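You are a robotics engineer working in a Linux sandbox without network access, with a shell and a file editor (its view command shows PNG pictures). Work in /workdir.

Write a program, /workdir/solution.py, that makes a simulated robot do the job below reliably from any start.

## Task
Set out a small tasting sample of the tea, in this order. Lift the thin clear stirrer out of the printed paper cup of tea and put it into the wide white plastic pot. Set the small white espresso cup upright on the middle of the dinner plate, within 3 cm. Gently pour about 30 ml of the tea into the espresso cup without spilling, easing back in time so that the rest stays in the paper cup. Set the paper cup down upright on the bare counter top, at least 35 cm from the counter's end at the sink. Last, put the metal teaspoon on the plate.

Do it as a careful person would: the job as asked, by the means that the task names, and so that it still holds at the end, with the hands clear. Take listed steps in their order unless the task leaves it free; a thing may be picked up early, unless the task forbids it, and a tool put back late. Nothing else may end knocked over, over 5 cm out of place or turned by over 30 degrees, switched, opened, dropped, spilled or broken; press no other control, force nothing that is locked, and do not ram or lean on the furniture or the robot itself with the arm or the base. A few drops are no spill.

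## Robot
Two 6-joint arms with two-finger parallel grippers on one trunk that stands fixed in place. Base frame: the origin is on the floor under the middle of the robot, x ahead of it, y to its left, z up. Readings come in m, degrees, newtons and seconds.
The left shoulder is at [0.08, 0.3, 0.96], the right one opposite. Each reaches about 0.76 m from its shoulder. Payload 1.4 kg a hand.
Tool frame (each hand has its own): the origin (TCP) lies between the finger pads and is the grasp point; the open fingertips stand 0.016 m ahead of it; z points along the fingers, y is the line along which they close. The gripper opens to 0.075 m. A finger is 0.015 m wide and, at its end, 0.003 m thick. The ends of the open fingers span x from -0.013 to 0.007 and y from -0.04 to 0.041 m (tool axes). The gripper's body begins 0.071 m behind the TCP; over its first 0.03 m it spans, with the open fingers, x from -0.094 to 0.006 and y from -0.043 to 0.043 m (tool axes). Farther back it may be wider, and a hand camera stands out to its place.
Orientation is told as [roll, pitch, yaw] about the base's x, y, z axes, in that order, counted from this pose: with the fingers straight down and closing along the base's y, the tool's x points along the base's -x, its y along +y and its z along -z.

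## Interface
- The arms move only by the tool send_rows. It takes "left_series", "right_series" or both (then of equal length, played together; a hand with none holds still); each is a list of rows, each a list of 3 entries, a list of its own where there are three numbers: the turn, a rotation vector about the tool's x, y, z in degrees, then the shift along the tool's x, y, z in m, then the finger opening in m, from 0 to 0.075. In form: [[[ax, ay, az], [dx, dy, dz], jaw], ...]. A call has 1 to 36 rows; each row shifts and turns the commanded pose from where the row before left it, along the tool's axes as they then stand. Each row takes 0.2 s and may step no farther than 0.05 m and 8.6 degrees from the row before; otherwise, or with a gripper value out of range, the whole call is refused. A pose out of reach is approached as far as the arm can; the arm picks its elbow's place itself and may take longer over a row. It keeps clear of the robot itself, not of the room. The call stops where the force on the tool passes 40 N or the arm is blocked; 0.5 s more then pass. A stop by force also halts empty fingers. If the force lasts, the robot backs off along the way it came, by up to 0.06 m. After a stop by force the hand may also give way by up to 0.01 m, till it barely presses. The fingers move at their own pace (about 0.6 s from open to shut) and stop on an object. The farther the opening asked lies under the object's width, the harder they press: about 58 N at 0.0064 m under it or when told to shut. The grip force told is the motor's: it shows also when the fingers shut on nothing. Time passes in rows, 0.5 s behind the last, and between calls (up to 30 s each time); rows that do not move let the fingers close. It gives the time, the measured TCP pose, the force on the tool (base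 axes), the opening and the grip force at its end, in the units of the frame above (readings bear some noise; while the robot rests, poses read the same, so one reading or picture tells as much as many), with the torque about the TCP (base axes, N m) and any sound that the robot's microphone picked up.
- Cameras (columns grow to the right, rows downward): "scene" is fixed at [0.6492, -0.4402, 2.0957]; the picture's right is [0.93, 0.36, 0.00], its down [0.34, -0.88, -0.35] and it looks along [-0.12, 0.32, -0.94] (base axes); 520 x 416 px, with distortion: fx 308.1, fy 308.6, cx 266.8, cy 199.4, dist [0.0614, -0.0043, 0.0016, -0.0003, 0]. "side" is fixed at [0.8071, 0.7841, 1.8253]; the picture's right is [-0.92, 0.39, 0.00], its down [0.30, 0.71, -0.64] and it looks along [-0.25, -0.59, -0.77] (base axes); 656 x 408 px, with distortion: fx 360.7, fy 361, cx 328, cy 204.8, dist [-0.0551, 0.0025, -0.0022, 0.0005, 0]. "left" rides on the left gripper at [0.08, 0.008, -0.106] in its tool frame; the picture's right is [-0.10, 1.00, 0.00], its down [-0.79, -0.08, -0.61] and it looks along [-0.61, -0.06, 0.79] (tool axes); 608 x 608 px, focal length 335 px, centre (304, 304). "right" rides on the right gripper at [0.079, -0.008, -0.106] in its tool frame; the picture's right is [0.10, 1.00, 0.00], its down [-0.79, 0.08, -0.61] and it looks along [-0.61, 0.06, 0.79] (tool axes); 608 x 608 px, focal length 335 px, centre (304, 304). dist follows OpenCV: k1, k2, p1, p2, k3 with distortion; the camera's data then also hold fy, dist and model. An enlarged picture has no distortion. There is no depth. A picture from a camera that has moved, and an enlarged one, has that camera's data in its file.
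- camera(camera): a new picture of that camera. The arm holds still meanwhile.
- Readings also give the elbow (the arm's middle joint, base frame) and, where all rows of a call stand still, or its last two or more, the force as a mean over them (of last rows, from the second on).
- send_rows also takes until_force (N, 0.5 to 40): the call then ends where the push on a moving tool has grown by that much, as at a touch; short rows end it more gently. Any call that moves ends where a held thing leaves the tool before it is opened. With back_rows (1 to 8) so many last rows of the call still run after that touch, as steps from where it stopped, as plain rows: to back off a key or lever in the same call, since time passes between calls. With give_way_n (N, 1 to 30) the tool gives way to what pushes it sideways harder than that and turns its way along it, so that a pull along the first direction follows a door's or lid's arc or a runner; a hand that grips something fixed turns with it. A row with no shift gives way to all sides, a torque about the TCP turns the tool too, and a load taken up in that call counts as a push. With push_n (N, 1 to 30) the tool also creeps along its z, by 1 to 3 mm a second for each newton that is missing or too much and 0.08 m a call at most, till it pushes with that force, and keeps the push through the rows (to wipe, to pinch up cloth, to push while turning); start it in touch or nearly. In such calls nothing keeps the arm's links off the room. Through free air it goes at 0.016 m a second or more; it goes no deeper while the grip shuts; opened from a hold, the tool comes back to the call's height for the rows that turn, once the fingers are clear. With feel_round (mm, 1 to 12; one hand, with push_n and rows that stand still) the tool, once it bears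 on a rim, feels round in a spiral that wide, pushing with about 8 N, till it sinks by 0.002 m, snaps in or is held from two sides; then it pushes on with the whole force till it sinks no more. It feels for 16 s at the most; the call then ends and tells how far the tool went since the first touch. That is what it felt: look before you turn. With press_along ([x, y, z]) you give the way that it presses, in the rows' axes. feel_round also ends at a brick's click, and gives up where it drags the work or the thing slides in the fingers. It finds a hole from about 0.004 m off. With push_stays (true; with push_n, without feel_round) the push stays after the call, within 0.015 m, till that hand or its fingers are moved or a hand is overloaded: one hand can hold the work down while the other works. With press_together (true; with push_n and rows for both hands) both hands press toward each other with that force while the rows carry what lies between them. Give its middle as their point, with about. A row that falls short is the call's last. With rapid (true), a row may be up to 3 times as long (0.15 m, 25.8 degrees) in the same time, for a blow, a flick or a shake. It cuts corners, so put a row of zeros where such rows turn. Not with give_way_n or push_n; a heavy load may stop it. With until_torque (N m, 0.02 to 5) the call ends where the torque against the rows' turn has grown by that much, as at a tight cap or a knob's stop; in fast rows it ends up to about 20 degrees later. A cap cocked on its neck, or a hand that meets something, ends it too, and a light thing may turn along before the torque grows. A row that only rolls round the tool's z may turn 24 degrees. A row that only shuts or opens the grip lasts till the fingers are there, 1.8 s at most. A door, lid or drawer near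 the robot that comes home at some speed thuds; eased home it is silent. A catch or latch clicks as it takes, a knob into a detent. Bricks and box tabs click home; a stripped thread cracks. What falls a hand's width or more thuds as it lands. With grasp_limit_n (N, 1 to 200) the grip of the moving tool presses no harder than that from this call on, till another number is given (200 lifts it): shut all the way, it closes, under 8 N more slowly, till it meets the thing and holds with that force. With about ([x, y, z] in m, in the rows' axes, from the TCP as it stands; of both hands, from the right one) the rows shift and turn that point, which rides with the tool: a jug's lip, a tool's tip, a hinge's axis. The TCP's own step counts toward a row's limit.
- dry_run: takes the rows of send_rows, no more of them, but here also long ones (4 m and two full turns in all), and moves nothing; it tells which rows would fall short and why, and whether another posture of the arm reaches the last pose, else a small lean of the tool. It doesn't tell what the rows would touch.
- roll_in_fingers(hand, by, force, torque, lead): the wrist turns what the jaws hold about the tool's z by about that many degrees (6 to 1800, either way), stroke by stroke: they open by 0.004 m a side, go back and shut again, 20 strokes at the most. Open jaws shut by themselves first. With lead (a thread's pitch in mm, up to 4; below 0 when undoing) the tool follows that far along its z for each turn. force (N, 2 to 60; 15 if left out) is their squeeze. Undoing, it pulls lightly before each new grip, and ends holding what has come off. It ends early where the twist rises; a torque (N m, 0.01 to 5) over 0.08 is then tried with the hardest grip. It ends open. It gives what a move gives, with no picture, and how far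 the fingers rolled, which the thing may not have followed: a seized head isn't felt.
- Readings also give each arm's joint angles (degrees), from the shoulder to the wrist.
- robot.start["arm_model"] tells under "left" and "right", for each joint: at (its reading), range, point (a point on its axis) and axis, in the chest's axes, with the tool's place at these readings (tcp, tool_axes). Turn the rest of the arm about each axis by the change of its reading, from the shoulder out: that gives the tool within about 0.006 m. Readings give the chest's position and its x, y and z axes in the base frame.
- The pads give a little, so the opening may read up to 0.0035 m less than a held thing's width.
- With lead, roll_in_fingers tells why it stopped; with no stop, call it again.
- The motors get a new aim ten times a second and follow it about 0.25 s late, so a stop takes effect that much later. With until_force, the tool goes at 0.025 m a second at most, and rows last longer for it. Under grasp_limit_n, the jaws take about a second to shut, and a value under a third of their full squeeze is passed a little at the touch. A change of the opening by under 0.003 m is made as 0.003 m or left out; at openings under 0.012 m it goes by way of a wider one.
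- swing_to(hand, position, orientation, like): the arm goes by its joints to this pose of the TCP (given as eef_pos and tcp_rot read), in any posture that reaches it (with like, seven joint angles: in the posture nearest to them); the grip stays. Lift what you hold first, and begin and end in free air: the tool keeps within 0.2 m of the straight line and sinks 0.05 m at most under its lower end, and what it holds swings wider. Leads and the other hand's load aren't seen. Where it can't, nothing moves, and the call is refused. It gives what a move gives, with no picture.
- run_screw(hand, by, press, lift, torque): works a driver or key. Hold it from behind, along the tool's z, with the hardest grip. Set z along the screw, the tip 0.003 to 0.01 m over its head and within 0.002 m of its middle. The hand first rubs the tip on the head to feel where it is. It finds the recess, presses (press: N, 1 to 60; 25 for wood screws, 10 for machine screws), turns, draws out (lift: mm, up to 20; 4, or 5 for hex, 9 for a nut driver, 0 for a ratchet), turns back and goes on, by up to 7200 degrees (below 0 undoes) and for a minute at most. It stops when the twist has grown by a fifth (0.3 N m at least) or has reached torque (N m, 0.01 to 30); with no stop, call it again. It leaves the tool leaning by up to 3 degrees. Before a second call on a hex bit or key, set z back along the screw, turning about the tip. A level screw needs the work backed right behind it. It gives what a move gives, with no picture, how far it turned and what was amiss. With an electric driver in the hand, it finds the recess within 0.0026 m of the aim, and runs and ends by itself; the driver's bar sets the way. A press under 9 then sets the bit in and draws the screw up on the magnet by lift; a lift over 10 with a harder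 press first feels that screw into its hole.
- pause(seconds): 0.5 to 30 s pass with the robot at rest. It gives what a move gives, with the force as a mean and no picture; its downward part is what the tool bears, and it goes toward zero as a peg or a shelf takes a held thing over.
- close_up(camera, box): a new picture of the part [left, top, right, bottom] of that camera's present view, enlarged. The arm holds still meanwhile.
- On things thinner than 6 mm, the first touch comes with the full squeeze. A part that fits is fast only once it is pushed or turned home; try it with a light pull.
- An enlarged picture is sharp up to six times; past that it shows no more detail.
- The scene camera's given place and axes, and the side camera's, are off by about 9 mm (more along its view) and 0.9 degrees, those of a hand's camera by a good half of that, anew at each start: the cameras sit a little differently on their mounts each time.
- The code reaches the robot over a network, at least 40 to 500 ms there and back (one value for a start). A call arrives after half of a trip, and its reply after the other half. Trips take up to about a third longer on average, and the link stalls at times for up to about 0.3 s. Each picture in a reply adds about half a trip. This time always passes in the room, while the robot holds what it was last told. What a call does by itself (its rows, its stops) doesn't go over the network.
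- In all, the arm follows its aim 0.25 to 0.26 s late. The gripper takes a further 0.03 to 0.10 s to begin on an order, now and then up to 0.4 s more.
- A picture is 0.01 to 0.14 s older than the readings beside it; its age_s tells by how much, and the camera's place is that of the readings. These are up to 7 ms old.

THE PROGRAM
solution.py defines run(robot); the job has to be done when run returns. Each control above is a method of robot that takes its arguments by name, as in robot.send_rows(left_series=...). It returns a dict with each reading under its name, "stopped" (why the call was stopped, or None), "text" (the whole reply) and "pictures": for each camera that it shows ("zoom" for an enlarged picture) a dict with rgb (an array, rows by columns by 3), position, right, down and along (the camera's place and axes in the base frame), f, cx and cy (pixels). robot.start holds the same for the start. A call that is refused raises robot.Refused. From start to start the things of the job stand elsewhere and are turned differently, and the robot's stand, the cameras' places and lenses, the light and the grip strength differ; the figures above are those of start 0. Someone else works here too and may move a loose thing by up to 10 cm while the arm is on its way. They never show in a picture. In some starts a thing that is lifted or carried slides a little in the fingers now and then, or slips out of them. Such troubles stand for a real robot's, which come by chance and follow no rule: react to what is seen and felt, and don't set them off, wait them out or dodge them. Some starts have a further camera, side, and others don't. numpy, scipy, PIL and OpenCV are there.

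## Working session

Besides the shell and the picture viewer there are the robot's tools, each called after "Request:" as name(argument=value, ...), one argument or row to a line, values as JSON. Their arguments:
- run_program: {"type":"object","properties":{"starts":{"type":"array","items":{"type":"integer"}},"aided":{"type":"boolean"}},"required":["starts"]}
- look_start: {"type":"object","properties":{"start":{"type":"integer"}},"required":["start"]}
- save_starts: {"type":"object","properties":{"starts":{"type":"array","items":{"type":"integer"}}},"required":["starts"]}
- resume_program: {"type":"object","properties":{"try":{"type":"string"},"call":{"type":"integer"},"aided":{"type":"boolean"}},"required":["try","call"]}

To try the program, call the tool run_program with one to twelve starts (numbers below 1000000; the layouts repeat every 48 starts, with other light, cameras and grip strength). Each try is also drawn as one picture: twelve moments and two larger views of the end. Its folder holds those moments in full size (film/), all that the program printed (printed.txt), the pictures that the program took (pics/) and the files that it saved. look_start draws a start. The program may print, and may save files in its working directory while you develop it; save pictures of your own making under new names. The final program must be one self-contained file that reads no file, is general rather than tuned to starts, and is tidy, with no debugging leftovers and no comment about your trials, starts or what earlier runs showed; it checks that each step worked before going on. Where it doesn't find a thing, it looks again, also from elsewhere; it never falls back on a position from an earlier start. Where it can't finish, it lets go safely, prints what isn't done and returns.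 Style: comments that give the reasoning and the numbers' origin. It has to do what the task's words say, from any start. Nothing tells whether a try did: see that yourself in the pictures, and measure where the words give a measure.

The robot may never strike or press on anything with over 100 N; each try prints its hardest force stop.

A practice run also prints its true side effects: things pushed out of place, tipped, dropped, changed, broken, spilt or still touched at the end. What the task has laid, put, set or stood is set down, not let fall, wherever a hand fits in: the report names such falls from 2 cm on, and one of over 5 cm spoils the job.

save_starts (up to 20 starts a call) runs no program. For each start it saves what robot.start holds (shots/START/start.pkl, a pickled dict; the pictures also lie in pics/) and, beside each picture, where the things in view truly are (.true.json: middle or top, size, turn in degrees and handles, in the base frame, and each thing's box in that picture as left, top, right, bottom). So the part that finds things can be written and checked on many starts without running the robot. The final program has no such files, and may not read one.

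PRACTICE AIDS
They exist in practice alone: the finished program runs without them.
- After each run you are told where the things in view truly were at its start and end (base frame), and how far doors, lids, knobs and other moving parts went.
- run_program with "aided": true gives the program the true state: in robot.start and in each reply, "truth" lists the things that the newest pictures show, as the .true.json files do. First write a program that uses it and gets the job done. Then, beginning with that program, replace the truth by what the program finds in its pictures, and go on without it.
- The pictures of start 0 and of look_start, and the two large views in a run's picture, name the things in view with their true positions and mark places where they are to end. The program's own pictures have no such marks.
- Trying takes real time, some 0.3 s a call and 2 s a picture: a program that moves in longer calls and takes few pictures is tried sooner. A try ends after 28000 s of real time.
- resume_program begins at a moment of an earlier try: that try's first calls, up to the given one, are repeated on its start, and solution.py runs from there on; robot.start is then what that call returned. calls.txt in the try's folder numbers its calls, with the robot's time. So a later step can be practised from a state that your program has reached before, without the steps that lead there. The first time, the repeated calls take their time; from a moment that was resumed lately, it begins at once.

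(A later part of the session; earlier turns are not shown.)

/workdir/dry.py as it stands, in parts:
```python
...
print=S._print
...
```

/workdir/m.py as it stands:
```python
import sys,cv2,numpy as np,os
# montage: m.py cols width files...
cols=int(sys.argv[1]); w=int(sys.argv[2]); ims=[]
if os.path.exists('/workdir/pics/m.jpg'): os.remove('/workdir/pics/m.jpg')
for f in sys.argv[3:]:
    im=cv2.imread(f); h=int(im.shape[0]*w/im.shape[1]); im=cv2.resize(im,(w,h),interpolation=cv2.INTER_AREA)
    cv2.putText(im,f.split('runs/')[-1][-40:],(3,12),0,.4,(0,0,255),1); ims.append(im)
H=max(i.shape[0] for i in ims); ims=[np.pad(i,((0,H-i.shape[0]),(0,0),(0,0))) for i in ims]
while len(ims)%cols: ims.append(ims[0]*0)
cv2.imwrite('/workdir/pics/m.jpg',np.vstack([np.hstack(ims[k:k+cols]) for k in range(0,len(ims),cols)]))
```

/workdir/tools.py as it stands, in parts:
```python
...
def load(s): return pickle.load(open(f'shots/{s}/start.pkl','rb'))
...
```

```bash
cd /workdir && sed -n 104,120p runs/021_start32/trace.txt | cut -c1-220; python m.py 4 480 runs/021_start32/dbg_0{91,93,95,97}_*paper*.jpg; ls runs/021_start32/dbg_09*
```

```text
  plan paper cup left 1.41 az -38.0 pitch 25.0
83 t=171.0 l 23 [ 0.4884 -0.0181  0.9792] [-5.9, -64.8, -31.4] F [-0.4, 1.5, 3.3] w 0.075 0.1 
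  84 sight paper cup ok {'paper': 0.84, 'plastic': 0.96} z 1.1 change [1.7 3.2 0.6] [ 0.1 -0.1  0.2] off [26. 11.  1.]
85 t=174.3 l 7 [ 0.5179 -0.0404  0.9158] [-5.6, -64.2, -31.8] F [-4.4, 5.3, 1.4] w 0.075 0.1 
  86 sight paper cup ok {'paper': 0.95, 'plastic': 0.9} z 0.4 change [-0.4  0.9 -0.1] [ 0.  0. -0.] off [26. 13.  1.]
87 t=176.8 l 3 [ 0.5217 -0.0454  0.9203] [-6.3, -65.6, -31.5] F [-5.2, 4.6, 1.9] w 0.075 0.0 
88 t=179.4 l 8 [ 0.5717 -0.0837  0.9097] [-6.1, -65.2, -31.5] F [-5.3, 4.5, 0.9] w 0.075 0.0 
  89 sight paper cup ok {'paper': 0.83} z 0.7 change [-1.2 -1.8 -0.7] [-0.   0.1 -0.1] off [25. 12.  0.]
90 t=181.8 l 3 [ 0.5709 -0.0851  0.9091] [-6.1, -65.2, -31.5] F [-3.1, 1.6, 0.5] w 0.075 0.0 
91 t=184.8 l 1 [ 0.5705 -0.0858  0.9093] [-6.0, -65.1, -31.7] F [-6.3, 4.7, 1.1] w 0.0597 15.9 
92 t=187.0 l 6 [ 0.5676 -0.0824  0.9265] [-5.4, -62.4, -32.2] F [0.6, 0.6, -3.3] w 0.0589 16.1 
  93 grip paper cup 0.63 [0.  0.5 0.5] [-0.2 -0.4  0.3]
  93 pour [ 72.28  57.    65.09 262.5  -70.     0.95  12.07 729.03  19.58]
94 t=195.2 l 28 [0.7637 0.2764 0.9463] [-7.0, -64.1, -20.5] F [-12.1, -0.2, -2.2] w 0.0578 9.6 
  95 grip paper cup 0.9 [-4.1 -0.9  4.6] [ 0.   8.1 -0.2]
  95 sight dinner plate ok {'dinner': 0.83, 'espresso': 0.59} z 0.8 change [-1.3  2.4  1.1] [-0.1  0.   0.2] off [20. 16.  2.]
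96 t=201.8 l 20 [0.7516 0.2223 0.9492] [54.3, -34.5, -75.3] F [0.6, -0.2, -1.9] w 0.0578 9.4 
runs/021_start32/dbg_093_grip_paper.jpg
runs/021_start32/dbg_095_grip_paper.jpg
runs/021_start32/dbg_095_sight_dinner.jpg
runs/021_start32/dbg_097_grip_paper.jpg
runs/021_start32/dbg_097_sight_dinner.jpg[ WARN:0@0.010] global loadsave.cpp:275 findDecoder imread_('runs/021_start32/dbg_091_*paper*.jpg'): can't open/read file: check file path/integrity
Traceback (most recent call last):
  File "/workdir/m.py", line 6, in <module>
    im=cv2.imread(f); h=int(im.shape[0]*w/im.shape[1]); im=cv2.resize(im,(w,h),interpolation=cv2.INTER_AREA)
                            ^^^^^^^^
AttributeError: 'NoneType' object has no attribute 'shape'
```

```bash
cd /workdir && sed -n '218,$p' runs/021_start5/trace.txt | grep -vE "examine (dinner|plastic|paper|espresso)|stirrer in" | cut -c1-220
```

```text
  map tea 70.5 sample 29.6 handle -94.0 front/end 0.310 -0.627 real 1091
  plan teaspoon right 0.6 az -66.0 pitch 45.0
180 t=271.6 r 8 [ 0.3553 -0.5138  0.9673] [0.7, -44.5, -68.0] F [3.6, -1.8, 2.8] w 0.0418 0.1 
  181 sight teaspoon ok {'teaspoon': 0.76, 'plastic': 0.8} z 1.0 change [ 0.9  2.4 -0.8] [ 0.2 -0.3 -0.1] off [-4. 15.  2.]
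182 t=273.8 r 7 [ 0.3721 -0.5498  0.9105] [0.7, -44.8, -68.4] F [-0.7, 2.3, 1.0] w 0.0356 0.0 
  183 sight teaspoon FAIL {'teaspoon': 0.04, 'plastic': 0.81} z 0.3 change [0.5 0.2 0.2] [ 0.  -0.1  0.1] off [-3. 15.  2.]
184 t=275.3 r 3 [ 0.3718 -0.5496  0.9073] [0.1, -44.6, -67.6] F [-1.1, 0.6, 1.3] w 0.0356 0.2 
185 t=277.4 r 8 [ 0.3765 -0.5595  0.8702] [0.4, -45.1, -68.0] F [-1.0, 2.4, 1.8] w 0.0356 0.1 
186 t=278.6 r 3 [ 0.377  -0.5595  0.867 ] [0.4, -45.1, -68.0] F [0.9, 0.6, 2.7] w 0.0356 0.3 
187 t=279.8 r 3 [ 0.3771 -0.5595  0.8667] [0.4, -45.1, -68.0] F [-0.3, 1.7, 5.8] w 0.0356 0.4 
188 t=282.8 r 1 [ 0.3772 -0.561   0.8667] [0.2, -45.7, -68.0] F [-2.2, 3.0, 3.2] w 0.0 39.9 
While trying to put the teaspoon on the plate: the fingers have missed the teaspoon.
189 t=284.1 r 1 [ 0.3781 -0.5613  0.8675] [0.3, -45.9, -68.1] F [1.0, 0.3, 1.1] w 0.022 0.1 
190 t=285.9 r 6 [ 0.372  -0.5512  0.8997] [-0.7, -44.9, -67.1] F [-1.1, -0.5, -2.0] w 0.022 0.0 
191 t=287.7 r 6 [ 0.3677 -0.5417  0.9933] [-1.2, -44.1, -66.5] F [-1.5, -1.3, -4.0] w 0.022 0.0 
192 t=289.9 r 8 [ 0.1745 -0.6083  1.0788] [-0.3, -24.9, -71.5] F [-1.7, 6.2, -7.1] w 0.0751 0.1 
  197 examine teaspoon 0.02 [ 0.3795 -0.5638  0.85  ] 113.0
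  201 peak teaspoon 0.65 [ 0.4627 -0.5196  0.85  ] 126.0
  201 peak teaspoon 0.43 [ 0.7767 -0.1552  0.85  ] -90.0
  202 examine teaspoon 0.64 [ 0.4639 -0.5206  0.85  ] 126.0
  map tea 70.5 sample 29.6 handle -94.0 front/end 0.310 -0.627 real 1197
  plan teaspoon right 0.58 az -54.0 pitch 45.0
204 t=300.8 r 10 [ 0.4301 -0.4766  0.9688] [0.3, -44.7, -55.5] F [-5.6, 0.6, -1.5] w 0.036 0.1 
  205 sight teaspoon ok {'teaspoon': 0.7, 'plastic': 0.74} z 1.1 change [ 0.9 -2.1  1.3] [-0.1 -0.  -0. ] off [-3. 14.  3.]
206 t=303.1 r 7 [ 0.4562 -0.5079  0.9114] [0.4, -44.9, -55.6] F [-0.2, 1.6, 2.3] w 0.0329 0.0 
  207 sight teaspoon ok {'teaspoon': 0.7, 'plastic': 0.87} z 0.9 change [ 0.5  2.3 -0.4] [0.2 0.1 0.2] off [-2. 17.  3.]
208 t=304.5 r 3 [ 0.4552 -0.5079  0.9069] [0.4, -44.9, -55.7] F [0.1, 1.3, 2.4] w 0.0329 0.0 
209 t=306.8 r 8 [ 0.464  -0.5156  0.8712] [0.6, -45.2, -56.0] F [4.1, -1.2, 1.4] w 0.0329 0.1 
210 t=307.9 r 3 [ 0.463  -0.5161  0.8684] [0.6, -45.1, -56.0] F [-1.0, 0.5, 2.4] w 0.0329 0.1 
211 t=309.1 r 3 [ 0.4632 -0.5166  0.8674] [0.6, -45.1, -56.0] F [-0.9, 1.5, 4.0] w 0.0331 0.0 
212 t=311.7 r 1 [ 0.4636 -0.5178  0.8673] [0.4, -45.5, -55.9] F [-1.3, 1.3, 2.5] w 0.0056 20.1 
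213 t=314.2 r 6 [ 0.4624 -0.5159  0.8982] [-0.3, -44.5, -55.2] F [0.5, -0.4, 0.7] w 0.0 41.9 stopped in row 6 (right hand): the held thing left the tool; the commanded pose is now the measured one stopped in row 6 (right
While trying to put the teaspoon on the plate: the teaspoon has slipped out of the fingers.
214 t=315.2 r 1 [ 0.4625 -0.5157  0.8983] [-0.3, -44.5, -55.2] F [0.5, -0.6, 0.5] w 0.022 0.0 
215 t=316.9 r 6 [ 0.4539 -0.5086  0.9289] [-1.0, -43.5, -54.6] F [-0.6, -0.1, -2.9] w 0.022 0.1 
216 t=318.5 r 5 [ 0.4478 -0.5011  0.9912] [-1.6, -42.6, -54.2] F [-1.4, 0.0, -3.8] w 0.022 0.1 
217 t=321.1 r 10 [ 0.1742 -0.6111  1.0747] [-0.3, -24.4, -71.8] F [1.6, -0.5, -0.7] w 0.0751 0.1 
  222 examine teaspoon 0.59 [ 0.4701 -0.5236  0.85  ] 128.0
  map tea 70.5 sample 29.6 handle -94.0 front/end 0.310 -0.627 real 1300
  plan teaspoon right 0.57 az -52.0 pitch 45.0
224 t=326.4 r 10 [ 0.4355 -0.4808  0.9718] [0.7, -44.9, -54.5] F [-5.1, -0.2, -1.2] w 0.036 0.0 
  225 sight teaspoon ok {'teaspoon': 0.6, 'plastic': 0.79} z 0.8 change [-0.3 -1.8  0.3] [-0.  -0.  -0.3] off [-3. 14.  3.]
226 t=328.6 r 7 [ 0.4608 -0.5094  0.9107] [0.2, -44.8, -54.3] F [-1.3, 1.9, 1.7] w 0.0329 0.1 
  227 sight teaspoon ok {'teaspoon': 0.43, 'plastic': 0.86} z 0.8 change [ 0.6  2.4 -0.2] [0.1 0.  0.2] off [-2. 17.  3.]
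228 t=330.1 r 3 [ 0.4624 -0.5121  0.9084] [0.8, -44.9, -54.4] F [0.3, 1.2, 2.6] w 0.0329 0.1 
229 t=332.2 r 8 [ 0.4692 -0.5189  0.8734] [0.7, -45.1, -54.4] F [0.0, 0.8, 1.9] w 0.0329 0.0 
230 t=333.4 r 3 [ 0.4689 -0.518   0.8691] [0.7, -45.0, -54.3] F [2.9, -1.8, 1.8] w 0.0329 0.1 
231 t=334.6 r 3 [ 0.4691 -0.519   0.8675] [0.8, -45.2, -54.4] F [0.1, 0.4, 4.3] w 0.0329 0.5 
232 t=335.7 r 3 [ 0.469  -0.5192  0.8672] [0.8, -45.2, -54.4] F [-0.3, 1.7, 7.2] w 0.0329 0.0 
233 t=338.1 r 1 [ 0.4694 -0.521   0.8675] [0.4, -45.9, -54.5] F [-1.5, 0.2, 3.6] w 0.0056 16.9 
234 t=340.2 r 6 [ 0.467  -0.5194  0.8992] [-0.2, -45.1, -54.0] F [0.0, -0.1, -0.1] w 0.0 41.2 stopped in row 6 (right hand): the held thing left the tool; the commanded pose is now the measured one stopped in row 6 (righ
While trying to put the teaspoon on the plate: the teaspoon has slipped out of the fingers.
235 t=341.2 r 1 [ 0.4671 -0.5191  0.8992] [-0.2, -45.1, -53.9] F [-0.2, 0.3, 0.9] w 0.022 0.1 
236 t=343.0 r 6 [ 0.4589 -0.5123  0.9303] [-0.8, -44.1, -53.3] F [-0.7, 0.4, -2.6] w 0.022 0.0 
237 t=344.6 r 5 [ 0.4521 -0.506   0.9945] [-0.9, -43.5, -53.3] F [2.4, -1.9, -1.1] w 0.022 0.0 
238 t=347.1 r 10 [ 0.1749 -0.6116  1.079 ] [-0.5, -24.6, -71.6] F [2.9, -2.1, 2.7] w 0.0747 0.0 
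  243 examine teaspoon 0.59 [ 0.4666 -0.5247  0.85  ] 131.0
  map tea 70.5 sample 29.6 handle -94.0 front/end 0.310 -0.627 real 1398
  plan teaspoon right 0.55 az -49.0 pitch 45.0
245 t=352.4 r 10 [ 0.4301 -0.4843  0.9734] [0.7, -45.0, -51.0] F [-1.2, -1.2, 1.7] w 0.0364 0.1 
  246 sight teaspoon ok {'teaspoon': 0.56, 'plastic': 0.75} z 1.3 change [-2.4 -2.5  0.9] [-0.2  0.1 -0.2] off [-5. 14.  4.]
247 t=354.6 r 7 [ 0.4556 -0.5118  0.9103] [0.4, -44.6, -51.1] F [-1.6, 1.3, 0.2] w 0.0333 0.1 
  248 sight teaspoon ok {'teaspoon': 0.38, 'plastic': 0.84} z 0.9 change [ 1.   2.5 -0.3] [0.2 0.  0.2] off [-3. 17.  3.]
249 t=356.0 r 3 [ 0.4581 -0.5143  0.9083] [0.7, -45.1, -51.0] F [0.3, 0.5, 2.5] w 0.0333 0.0 
250 t=358.2 r 8 [ 0.4643 -0.5208  0.8733] [0.7, -45.1, -51.0] F [-1.9, 1.8, 2.2] w 0.0333 0.0 
251 t=359.4 r 3 [ 0.4646 -0.5211  0.8691] [0.7, -45.1, -51.0] F [0.6, -0.2, 2.3] w 0.0333 0.1 
252 t=360.5 r 3 [ 0.4641 -0.5211  0.8679] [0.7, -45.2, -51.0] F [-1.0, 1.5, 4.6] w 0.0333 0.0 
253 t=363.4 r 1 [ 0.4649 -0.5228  0.8679] [0.5, -45.8, -51.1] F [-1.8, 1.8, 2.2] w 0.0056 23.2 
254 t=365.2 r 6 [ 0.4614 -0.5211  0.8975] [-0.4, -44.5, -50.5] F [0.4, 0.1, -2.9] w 0.0056 22.8 
255 t=369.3 r 17 [ 0.5579 -0.1126  0.9368] [1.4, -46.0, 27.1] F [-6.4, -3.0, -1.9] w 0.0056 22.5 
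  256 sight dinner plate ok {'dinner': 0.97, 'paper': 0.77, 'espresso': 0.89} z 1.6 change [ 1.9 -4.7  0.3] [-0.4 -0.4 -0.4] off [-6. 15.  3.]
257 t=371.2 r 5 [ 0.6131 -0.0833  0.9274] [1.9, -45.8, 27.7] F [-8.9, -3.3, -2.4] w 0.0056 22.9 
  258 sight dinner plate ok {'dinner': 0.92, 'espresso': 0.85} z 0.7 change [-0.1  0.1 -0.6] [ 0.1 -0.1  0. ] off [-7. 16.  3.]
259 t=373.7 r 8 [ 0.6224 -0.0761  0.8925] [2.1, -46.0, 27.8] F [0.2, -0.3, 1.7] w 0.0056 23.0 
260 t=374.9 r 3 [ 0.6227 -0.0761  0.8881] [2.1, -45.8, 27.7] F [0.2, 0.0, 2.1] w 0.0056 22.2 
261 t=376.1 r 3 [ 0.6225 -0.0762  0.8844] [2.1, -45.8, 27.7] F [0.5, -1.2, 2.2] w 0.0056 22.7 
262 t=377.2 r 3 [ 0.6245 -0.0754  0.8839] [2.0, -46.5, 27.9] F [-3.9, -1.7, 1.5] w 0.0056 22.4 
263 t=378.2 r 1 [ 0.6238 -0.0763  0.8813] [2.1, -46.4, 27.5] F [2.9, 0.7, 3.0] w 0.0216 0.0 
264 t=380.3 r 6 [ 0.6139 -0.0824  0.9138] [2.1, -45.8, 27.4] F [11.2, 4.0, 0.4] w 0.0216 0.1 
265 t=381.9 r 5 [ 0.6045 -0.0858  0.9936] [2.1, -45.2, 27.4] F [-2.8, -0.6, -1.7] w 0.0216 0.1 
266 t=386.8 r 22 [ 0.1759 -0.6114  1.0803] [0.1, -25.0, -70.9] F [1.9, -3.7, 3.7] w 0.0749 0.0 
  271 examine teaspoon 0.62 [ 0.6256 -0.0758  0.855 ] -145.0
  map tea 70.5 sample 29.6 handle -96.0 front/end 0.310 -0.627 real 1504
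All done; the sample reads 30 ml.
```

```bash
cd /workdir && python m.py 3 608 runs/021_start32/dbg_089_sight_paper.jpg runs/021_start32/dbg_09{3,5}_grip_paper.jpg runs/021_start5/dbg_{183,207,248}_sight_teaspoon.jpg
```

```text
(no output)
```

View /workdir/pics/m.jpg

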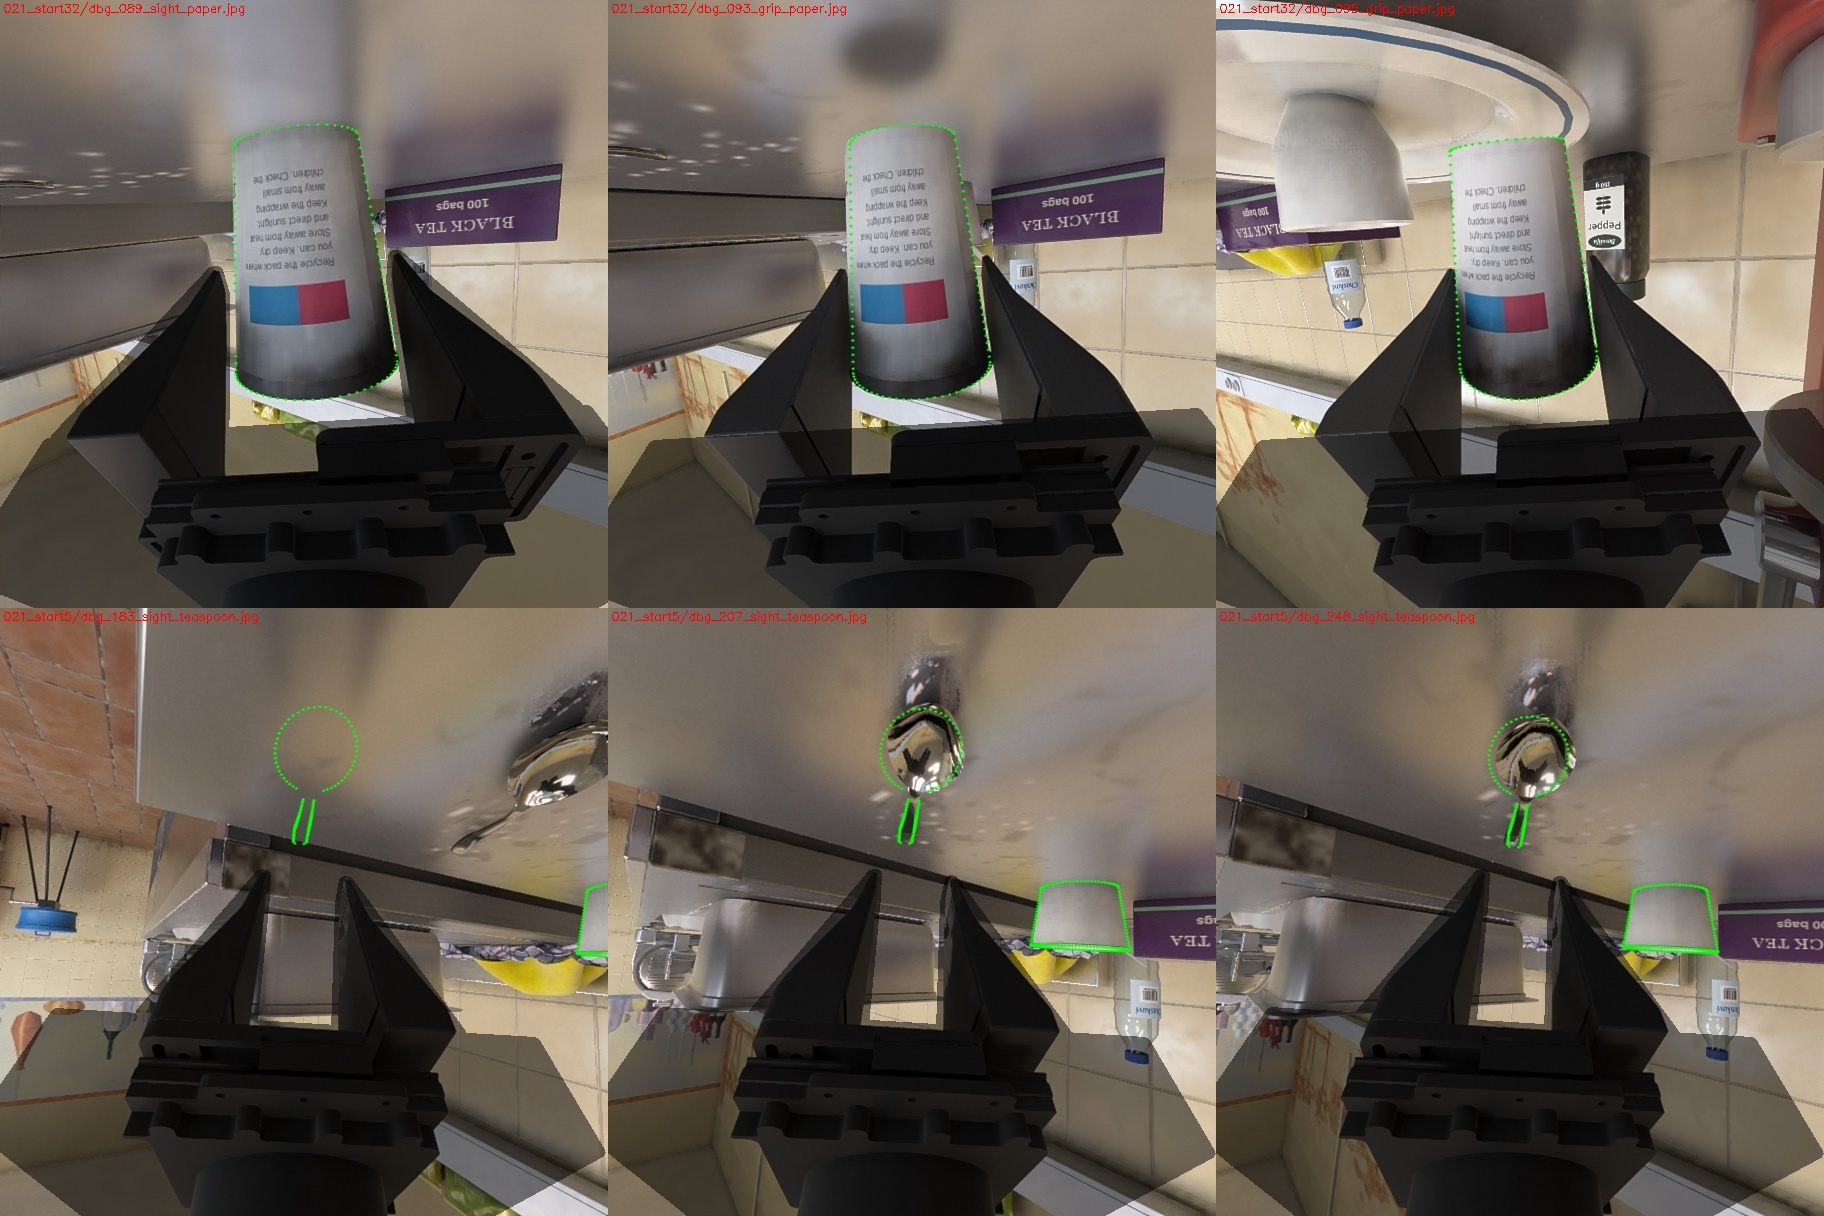

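```bash
cd /workdir && grep -l "slipped" runs/*/trace.txt; grep -h "sight teaspoon" runs/02[01]*/trace.txt runs/01[5-9]*/trace.txt | sed -E "s/.*teaspoon (ok|FAIL) \{'teaspoon': ([0-9.]+).*/\1 \2/" | sort -k2 -n | tr '\n' ';' | cut -c1-900; echo; python -c "
import json,glob
f=sorted(glob.glob('shots/0/pics/*scene*.true.json'))[0]
print(json.dumps(json.load(open(f)))[:1800])"; cat ed.py build.py; cat dry.py
```

```text
runs/009_start12/trace.txt
runs/021_start5/trace.txt
FAIL 0.04;ok 0.38;ok 0.43;ok 0.46;ok 0.5;ok 0.53;ok 0.56;ok 0.56;ok 0.58;ok 0.59;ok 0.59;ok 0.6;ok 0.6;ok 0.61;ok 0.62;ok 0.63;ok 0.64;ok 0.66;ok 0.66;ok 0.67;ok 0.68;ok 0.69;ok 0.7;ok 0.7;ok 0.7;ok 0.7;ok 0.71;ok 0.72;ok 0.72;ok 0.72;ok 0.76;ok 0.76;ok 0.77;ok 0.77;ok 0.78;ok 0.78;ok 0.78;ok 0.79;ok 0.79;ok 0.79;ok 0.84;ok 0.85;ok 0.87;ok 0.88;ok 0.88;ok 0.89;

{"time_s": 0.0, "things": [{"name": "deli pot", "centre": [0.686, -0.525, 0.881], "size": [0.092, 0.088, 0.061], "yaw": 169.0, "tilt": 0, "foot_top_z": [0.85, 0.911], "box": [259, 329, 285, 360]}, {"name": "espresso cup", "centre": [0.432, -0.27, 0.878], "size": [0.082, 0.062, 0.055], "yaw": 137.0, "tilt": 0, "foot_top_z": [0.85, 0.905], "box": [226, 241, 242, 260]}, {"name": "dinner plate", "centre": [0.72, -0.246, 0.862], "size": [0.24, 0.24, 0.024], "yaw": -102.0, "tilt": 0, "foot_top_z": [0.85, 0.874], "box": [274, 240, 337, 305]}, {"name": "paper cup", "centre": [0.55, -0.498, 0.894], "size": [0.071, 0.068, 0.088], "yaw": -90.0, "tilt": 0, "foot_top_z": [0.85, 0.938], "box": [227, 310, 248, 333]}, {"name": "cooled counter top", "top": [0.71, 0.55, 0.85], "size": [1.84, 0.78], "yaw": -90.0}, {"name": "teaspoon", "centre": [0.363, -0.652, 0.857], "size": [0.14, 0.029, 0.014], "yaw": -30.0, "tilt": 0, "foot_top_z": [0.85, 0.864], "handles": [[0.346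, -0.642, 0.857]], "box": [164, 328, 187, 364]}, {"name": "ham pack", "centre": [0.43, 0.15, 0.855], "size": [0.2, 0.175, 0.011], "yaw": -90.0, "tilt": 0, "foot_top_z": [0.85, 0.861], "box": [244, 138, 297, 189]}, {"name": "cooled counter defrost button", "centre": [0.322, -0.541, 0.678], "handles": [[0.319, -0.541, 0.678]], "moves": "slides", "axis": [1.0, 0.0, 0.0], "now": -0.0, "shut_open": [0.0, 0.004]}, {"name": "mince portion", "centre": [0.66, 0.27, 0.889], "size": [0.06, 0.06, 0.042], "yaw": 56.0, "tilt": 0, "foot_top_z": [0.868, 0.91], "box": [322, 146, 337, 160]}, {"name": "cooled counter standby button", "centre": [0.322, -0.541, 0.663], "handles": [[0.319, -0.541, 0.663]], "moves": "slides", "axis": [1.0, 0.0, 0.0], "now": -0.0, "shut_open": [0.0, 0.004]}, {"name": "mince portion", "centre": [0.66, 0.37, 0.889], 
def sub(f,old,new,count=1):
    f='src/'+f; s=open(f).read(); assert s.count(old)>=1,(f,old[:60]); assert count==0 or s.count(old)==count,(f,old[:60],s.count(old)); open(f,'w').write(s.replace(old,new))
def between(f,a,b,new):
    f='src/'+f; s=open(f).read(); i=s.index(a); j=s.index(b,i) if b else len(s); open(f,'w').write(s[:i]+new+s[j:])
import glob,sys
final=len(sys.argv)>1 and sys.argv[1]=='final'
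s=''.join(open(f).read() for f in sorted(glob.glob('src/[a-g]_*.py')))
if final: s=''.join(l for l in s.splitlines(True) if '# DEBUG' not in l)
else: s+=open('src/z_debug.py').read()
open('solution.py','w').write(s); print(len(s.splitlines()),'lines')
"""dry run of the job's planning on a kinematic fake, with the truth in place of the pictures"""
import sys, time, traceback, numpy as np, importlib
import tools, fake
import solution as S
from solution import *
S.print=lambda *a: S.out(*a)
def dry(start, verbose=False):
    S.LINES.clear(); S.LOG.clear()
    T=tools.truth(start); rb=fake.Fake(start); job=S.Job(rb)
    def pos(n): t=T[n]; return np.array(t.get('centre',t.get('top')))
    cup=pos('paper cup'); 
    ey=T['espresso cup']['yaw']
    job.plate.pose=rigid(place=[*pos('dinner plate')[:2],.85]); job.pot.pose=rigid(place=[*pos('plastic pot')[:2],.85]); job.cup.pose=rigid(place=[*cup[:2],.85])
    job.espresso.pose=rigid(about(2,ey),[*(pos('espresso cup')-.01*heading(ey))[:2],.85])
    if 'teaspoon' in T: job.spoon.pose=rigid(about(2,T['teaspoon']['yaw']),[*pos('teaspoon')[:2],.85])
    else: return 'nospoon'
    job.stirrer.pose=rigid(about(2,-38.)@about(1,28.),job.cup.place+[0,0,.005]-.02*heading(-38.)); job.stirrer.vessel=job.cup
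    for t in job.standing(): t.seen=True
    job.tea=75.
    chart=job.overhead.chart(); job.front,job.end=counter_edges(chart,job.plate)
    room=bare_room(chart,job.front,job.end); job.bare=np.dstack([chart.ground[...,:2],room])[::8,::8].reshape(-1,3)
    job.locate=lambda *a,**k:None
    end=job.end; job.end=-9.
    job.aim=lambda *a,**k:None
    def find():
        if np.linalg.norm((job.stirrer.place-job.pot.place)[:2])<.04: job.stirrer.vessel=job.pot
    def survey():
        loaded=next((a for a in job.arms if a.load is not None),None)
        for a in job.arms:
            if a is not loaded: job.rest(a)
        if loaded is None: find()
        else: job.step_aside(loaded,job.pot if loaded.load is job.stirrer else job.plate,.03)
        if job.unread: job.sample,job.unread=job.contents(job.espresso),False
    job.survey=survey
    def contents(v):
        job.look_into(v)
        return 70. if v is job.cup else 17. if job.sample==0 else 30.
    job.contents=contents
    def cal(arm):
        if arm.calibrated: return
        middle=np.mean([t.place for t in job.landmarks()],axis=0); arm.jaw=OPEN
        job.travel(arm,arm.facing(arm.azimuth_of(middle),.36,COUNTER+.25,48)); arm.calibrated=True
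    job.calibrate=cal
    def first():
        for a in job.arms: job.rest(a)
        job.end=end; [job.calibrate(job.nearest_arm(t)) for t in job.landmarks()]
    job.first_survey=first
    for a in job.arms:
        a.sight=lambda *x:Sighting(False,{}); a.picture=lambda:job.overhead.lens
        a.holding=lambda a=a:a.load is not None
        a.touch_down=lambda goal,a=a:a.slide(goal,.04)
    t0=time.time(); res='ok'
    try: job.work()
    except Exception as e: res=traceback.format_exc() if not isinstance(e,Trouble) else str(e)
    info=[l.strip() for l in S.LINES if l.startswith(('  plan','While','  pour')) or 'lookout' in l or ' pour ' in l]
    if verbose: print('\n'.join(S.LINES))
    return '%s | sim %.0f s, %d calls, cpu %.0f s\n     '%(res,rb.r['time_s'],rb.calls,time.time()-t0)+'\n     '.join(info)
print=S._print
if __name__=='__main__':
    ss=[int(a) for a in sys.argv[1:]]
    for s in ss or [s for s in tools.starts() if s<48]: print(s,dry(s,len(ss)==1),flush=True)
```

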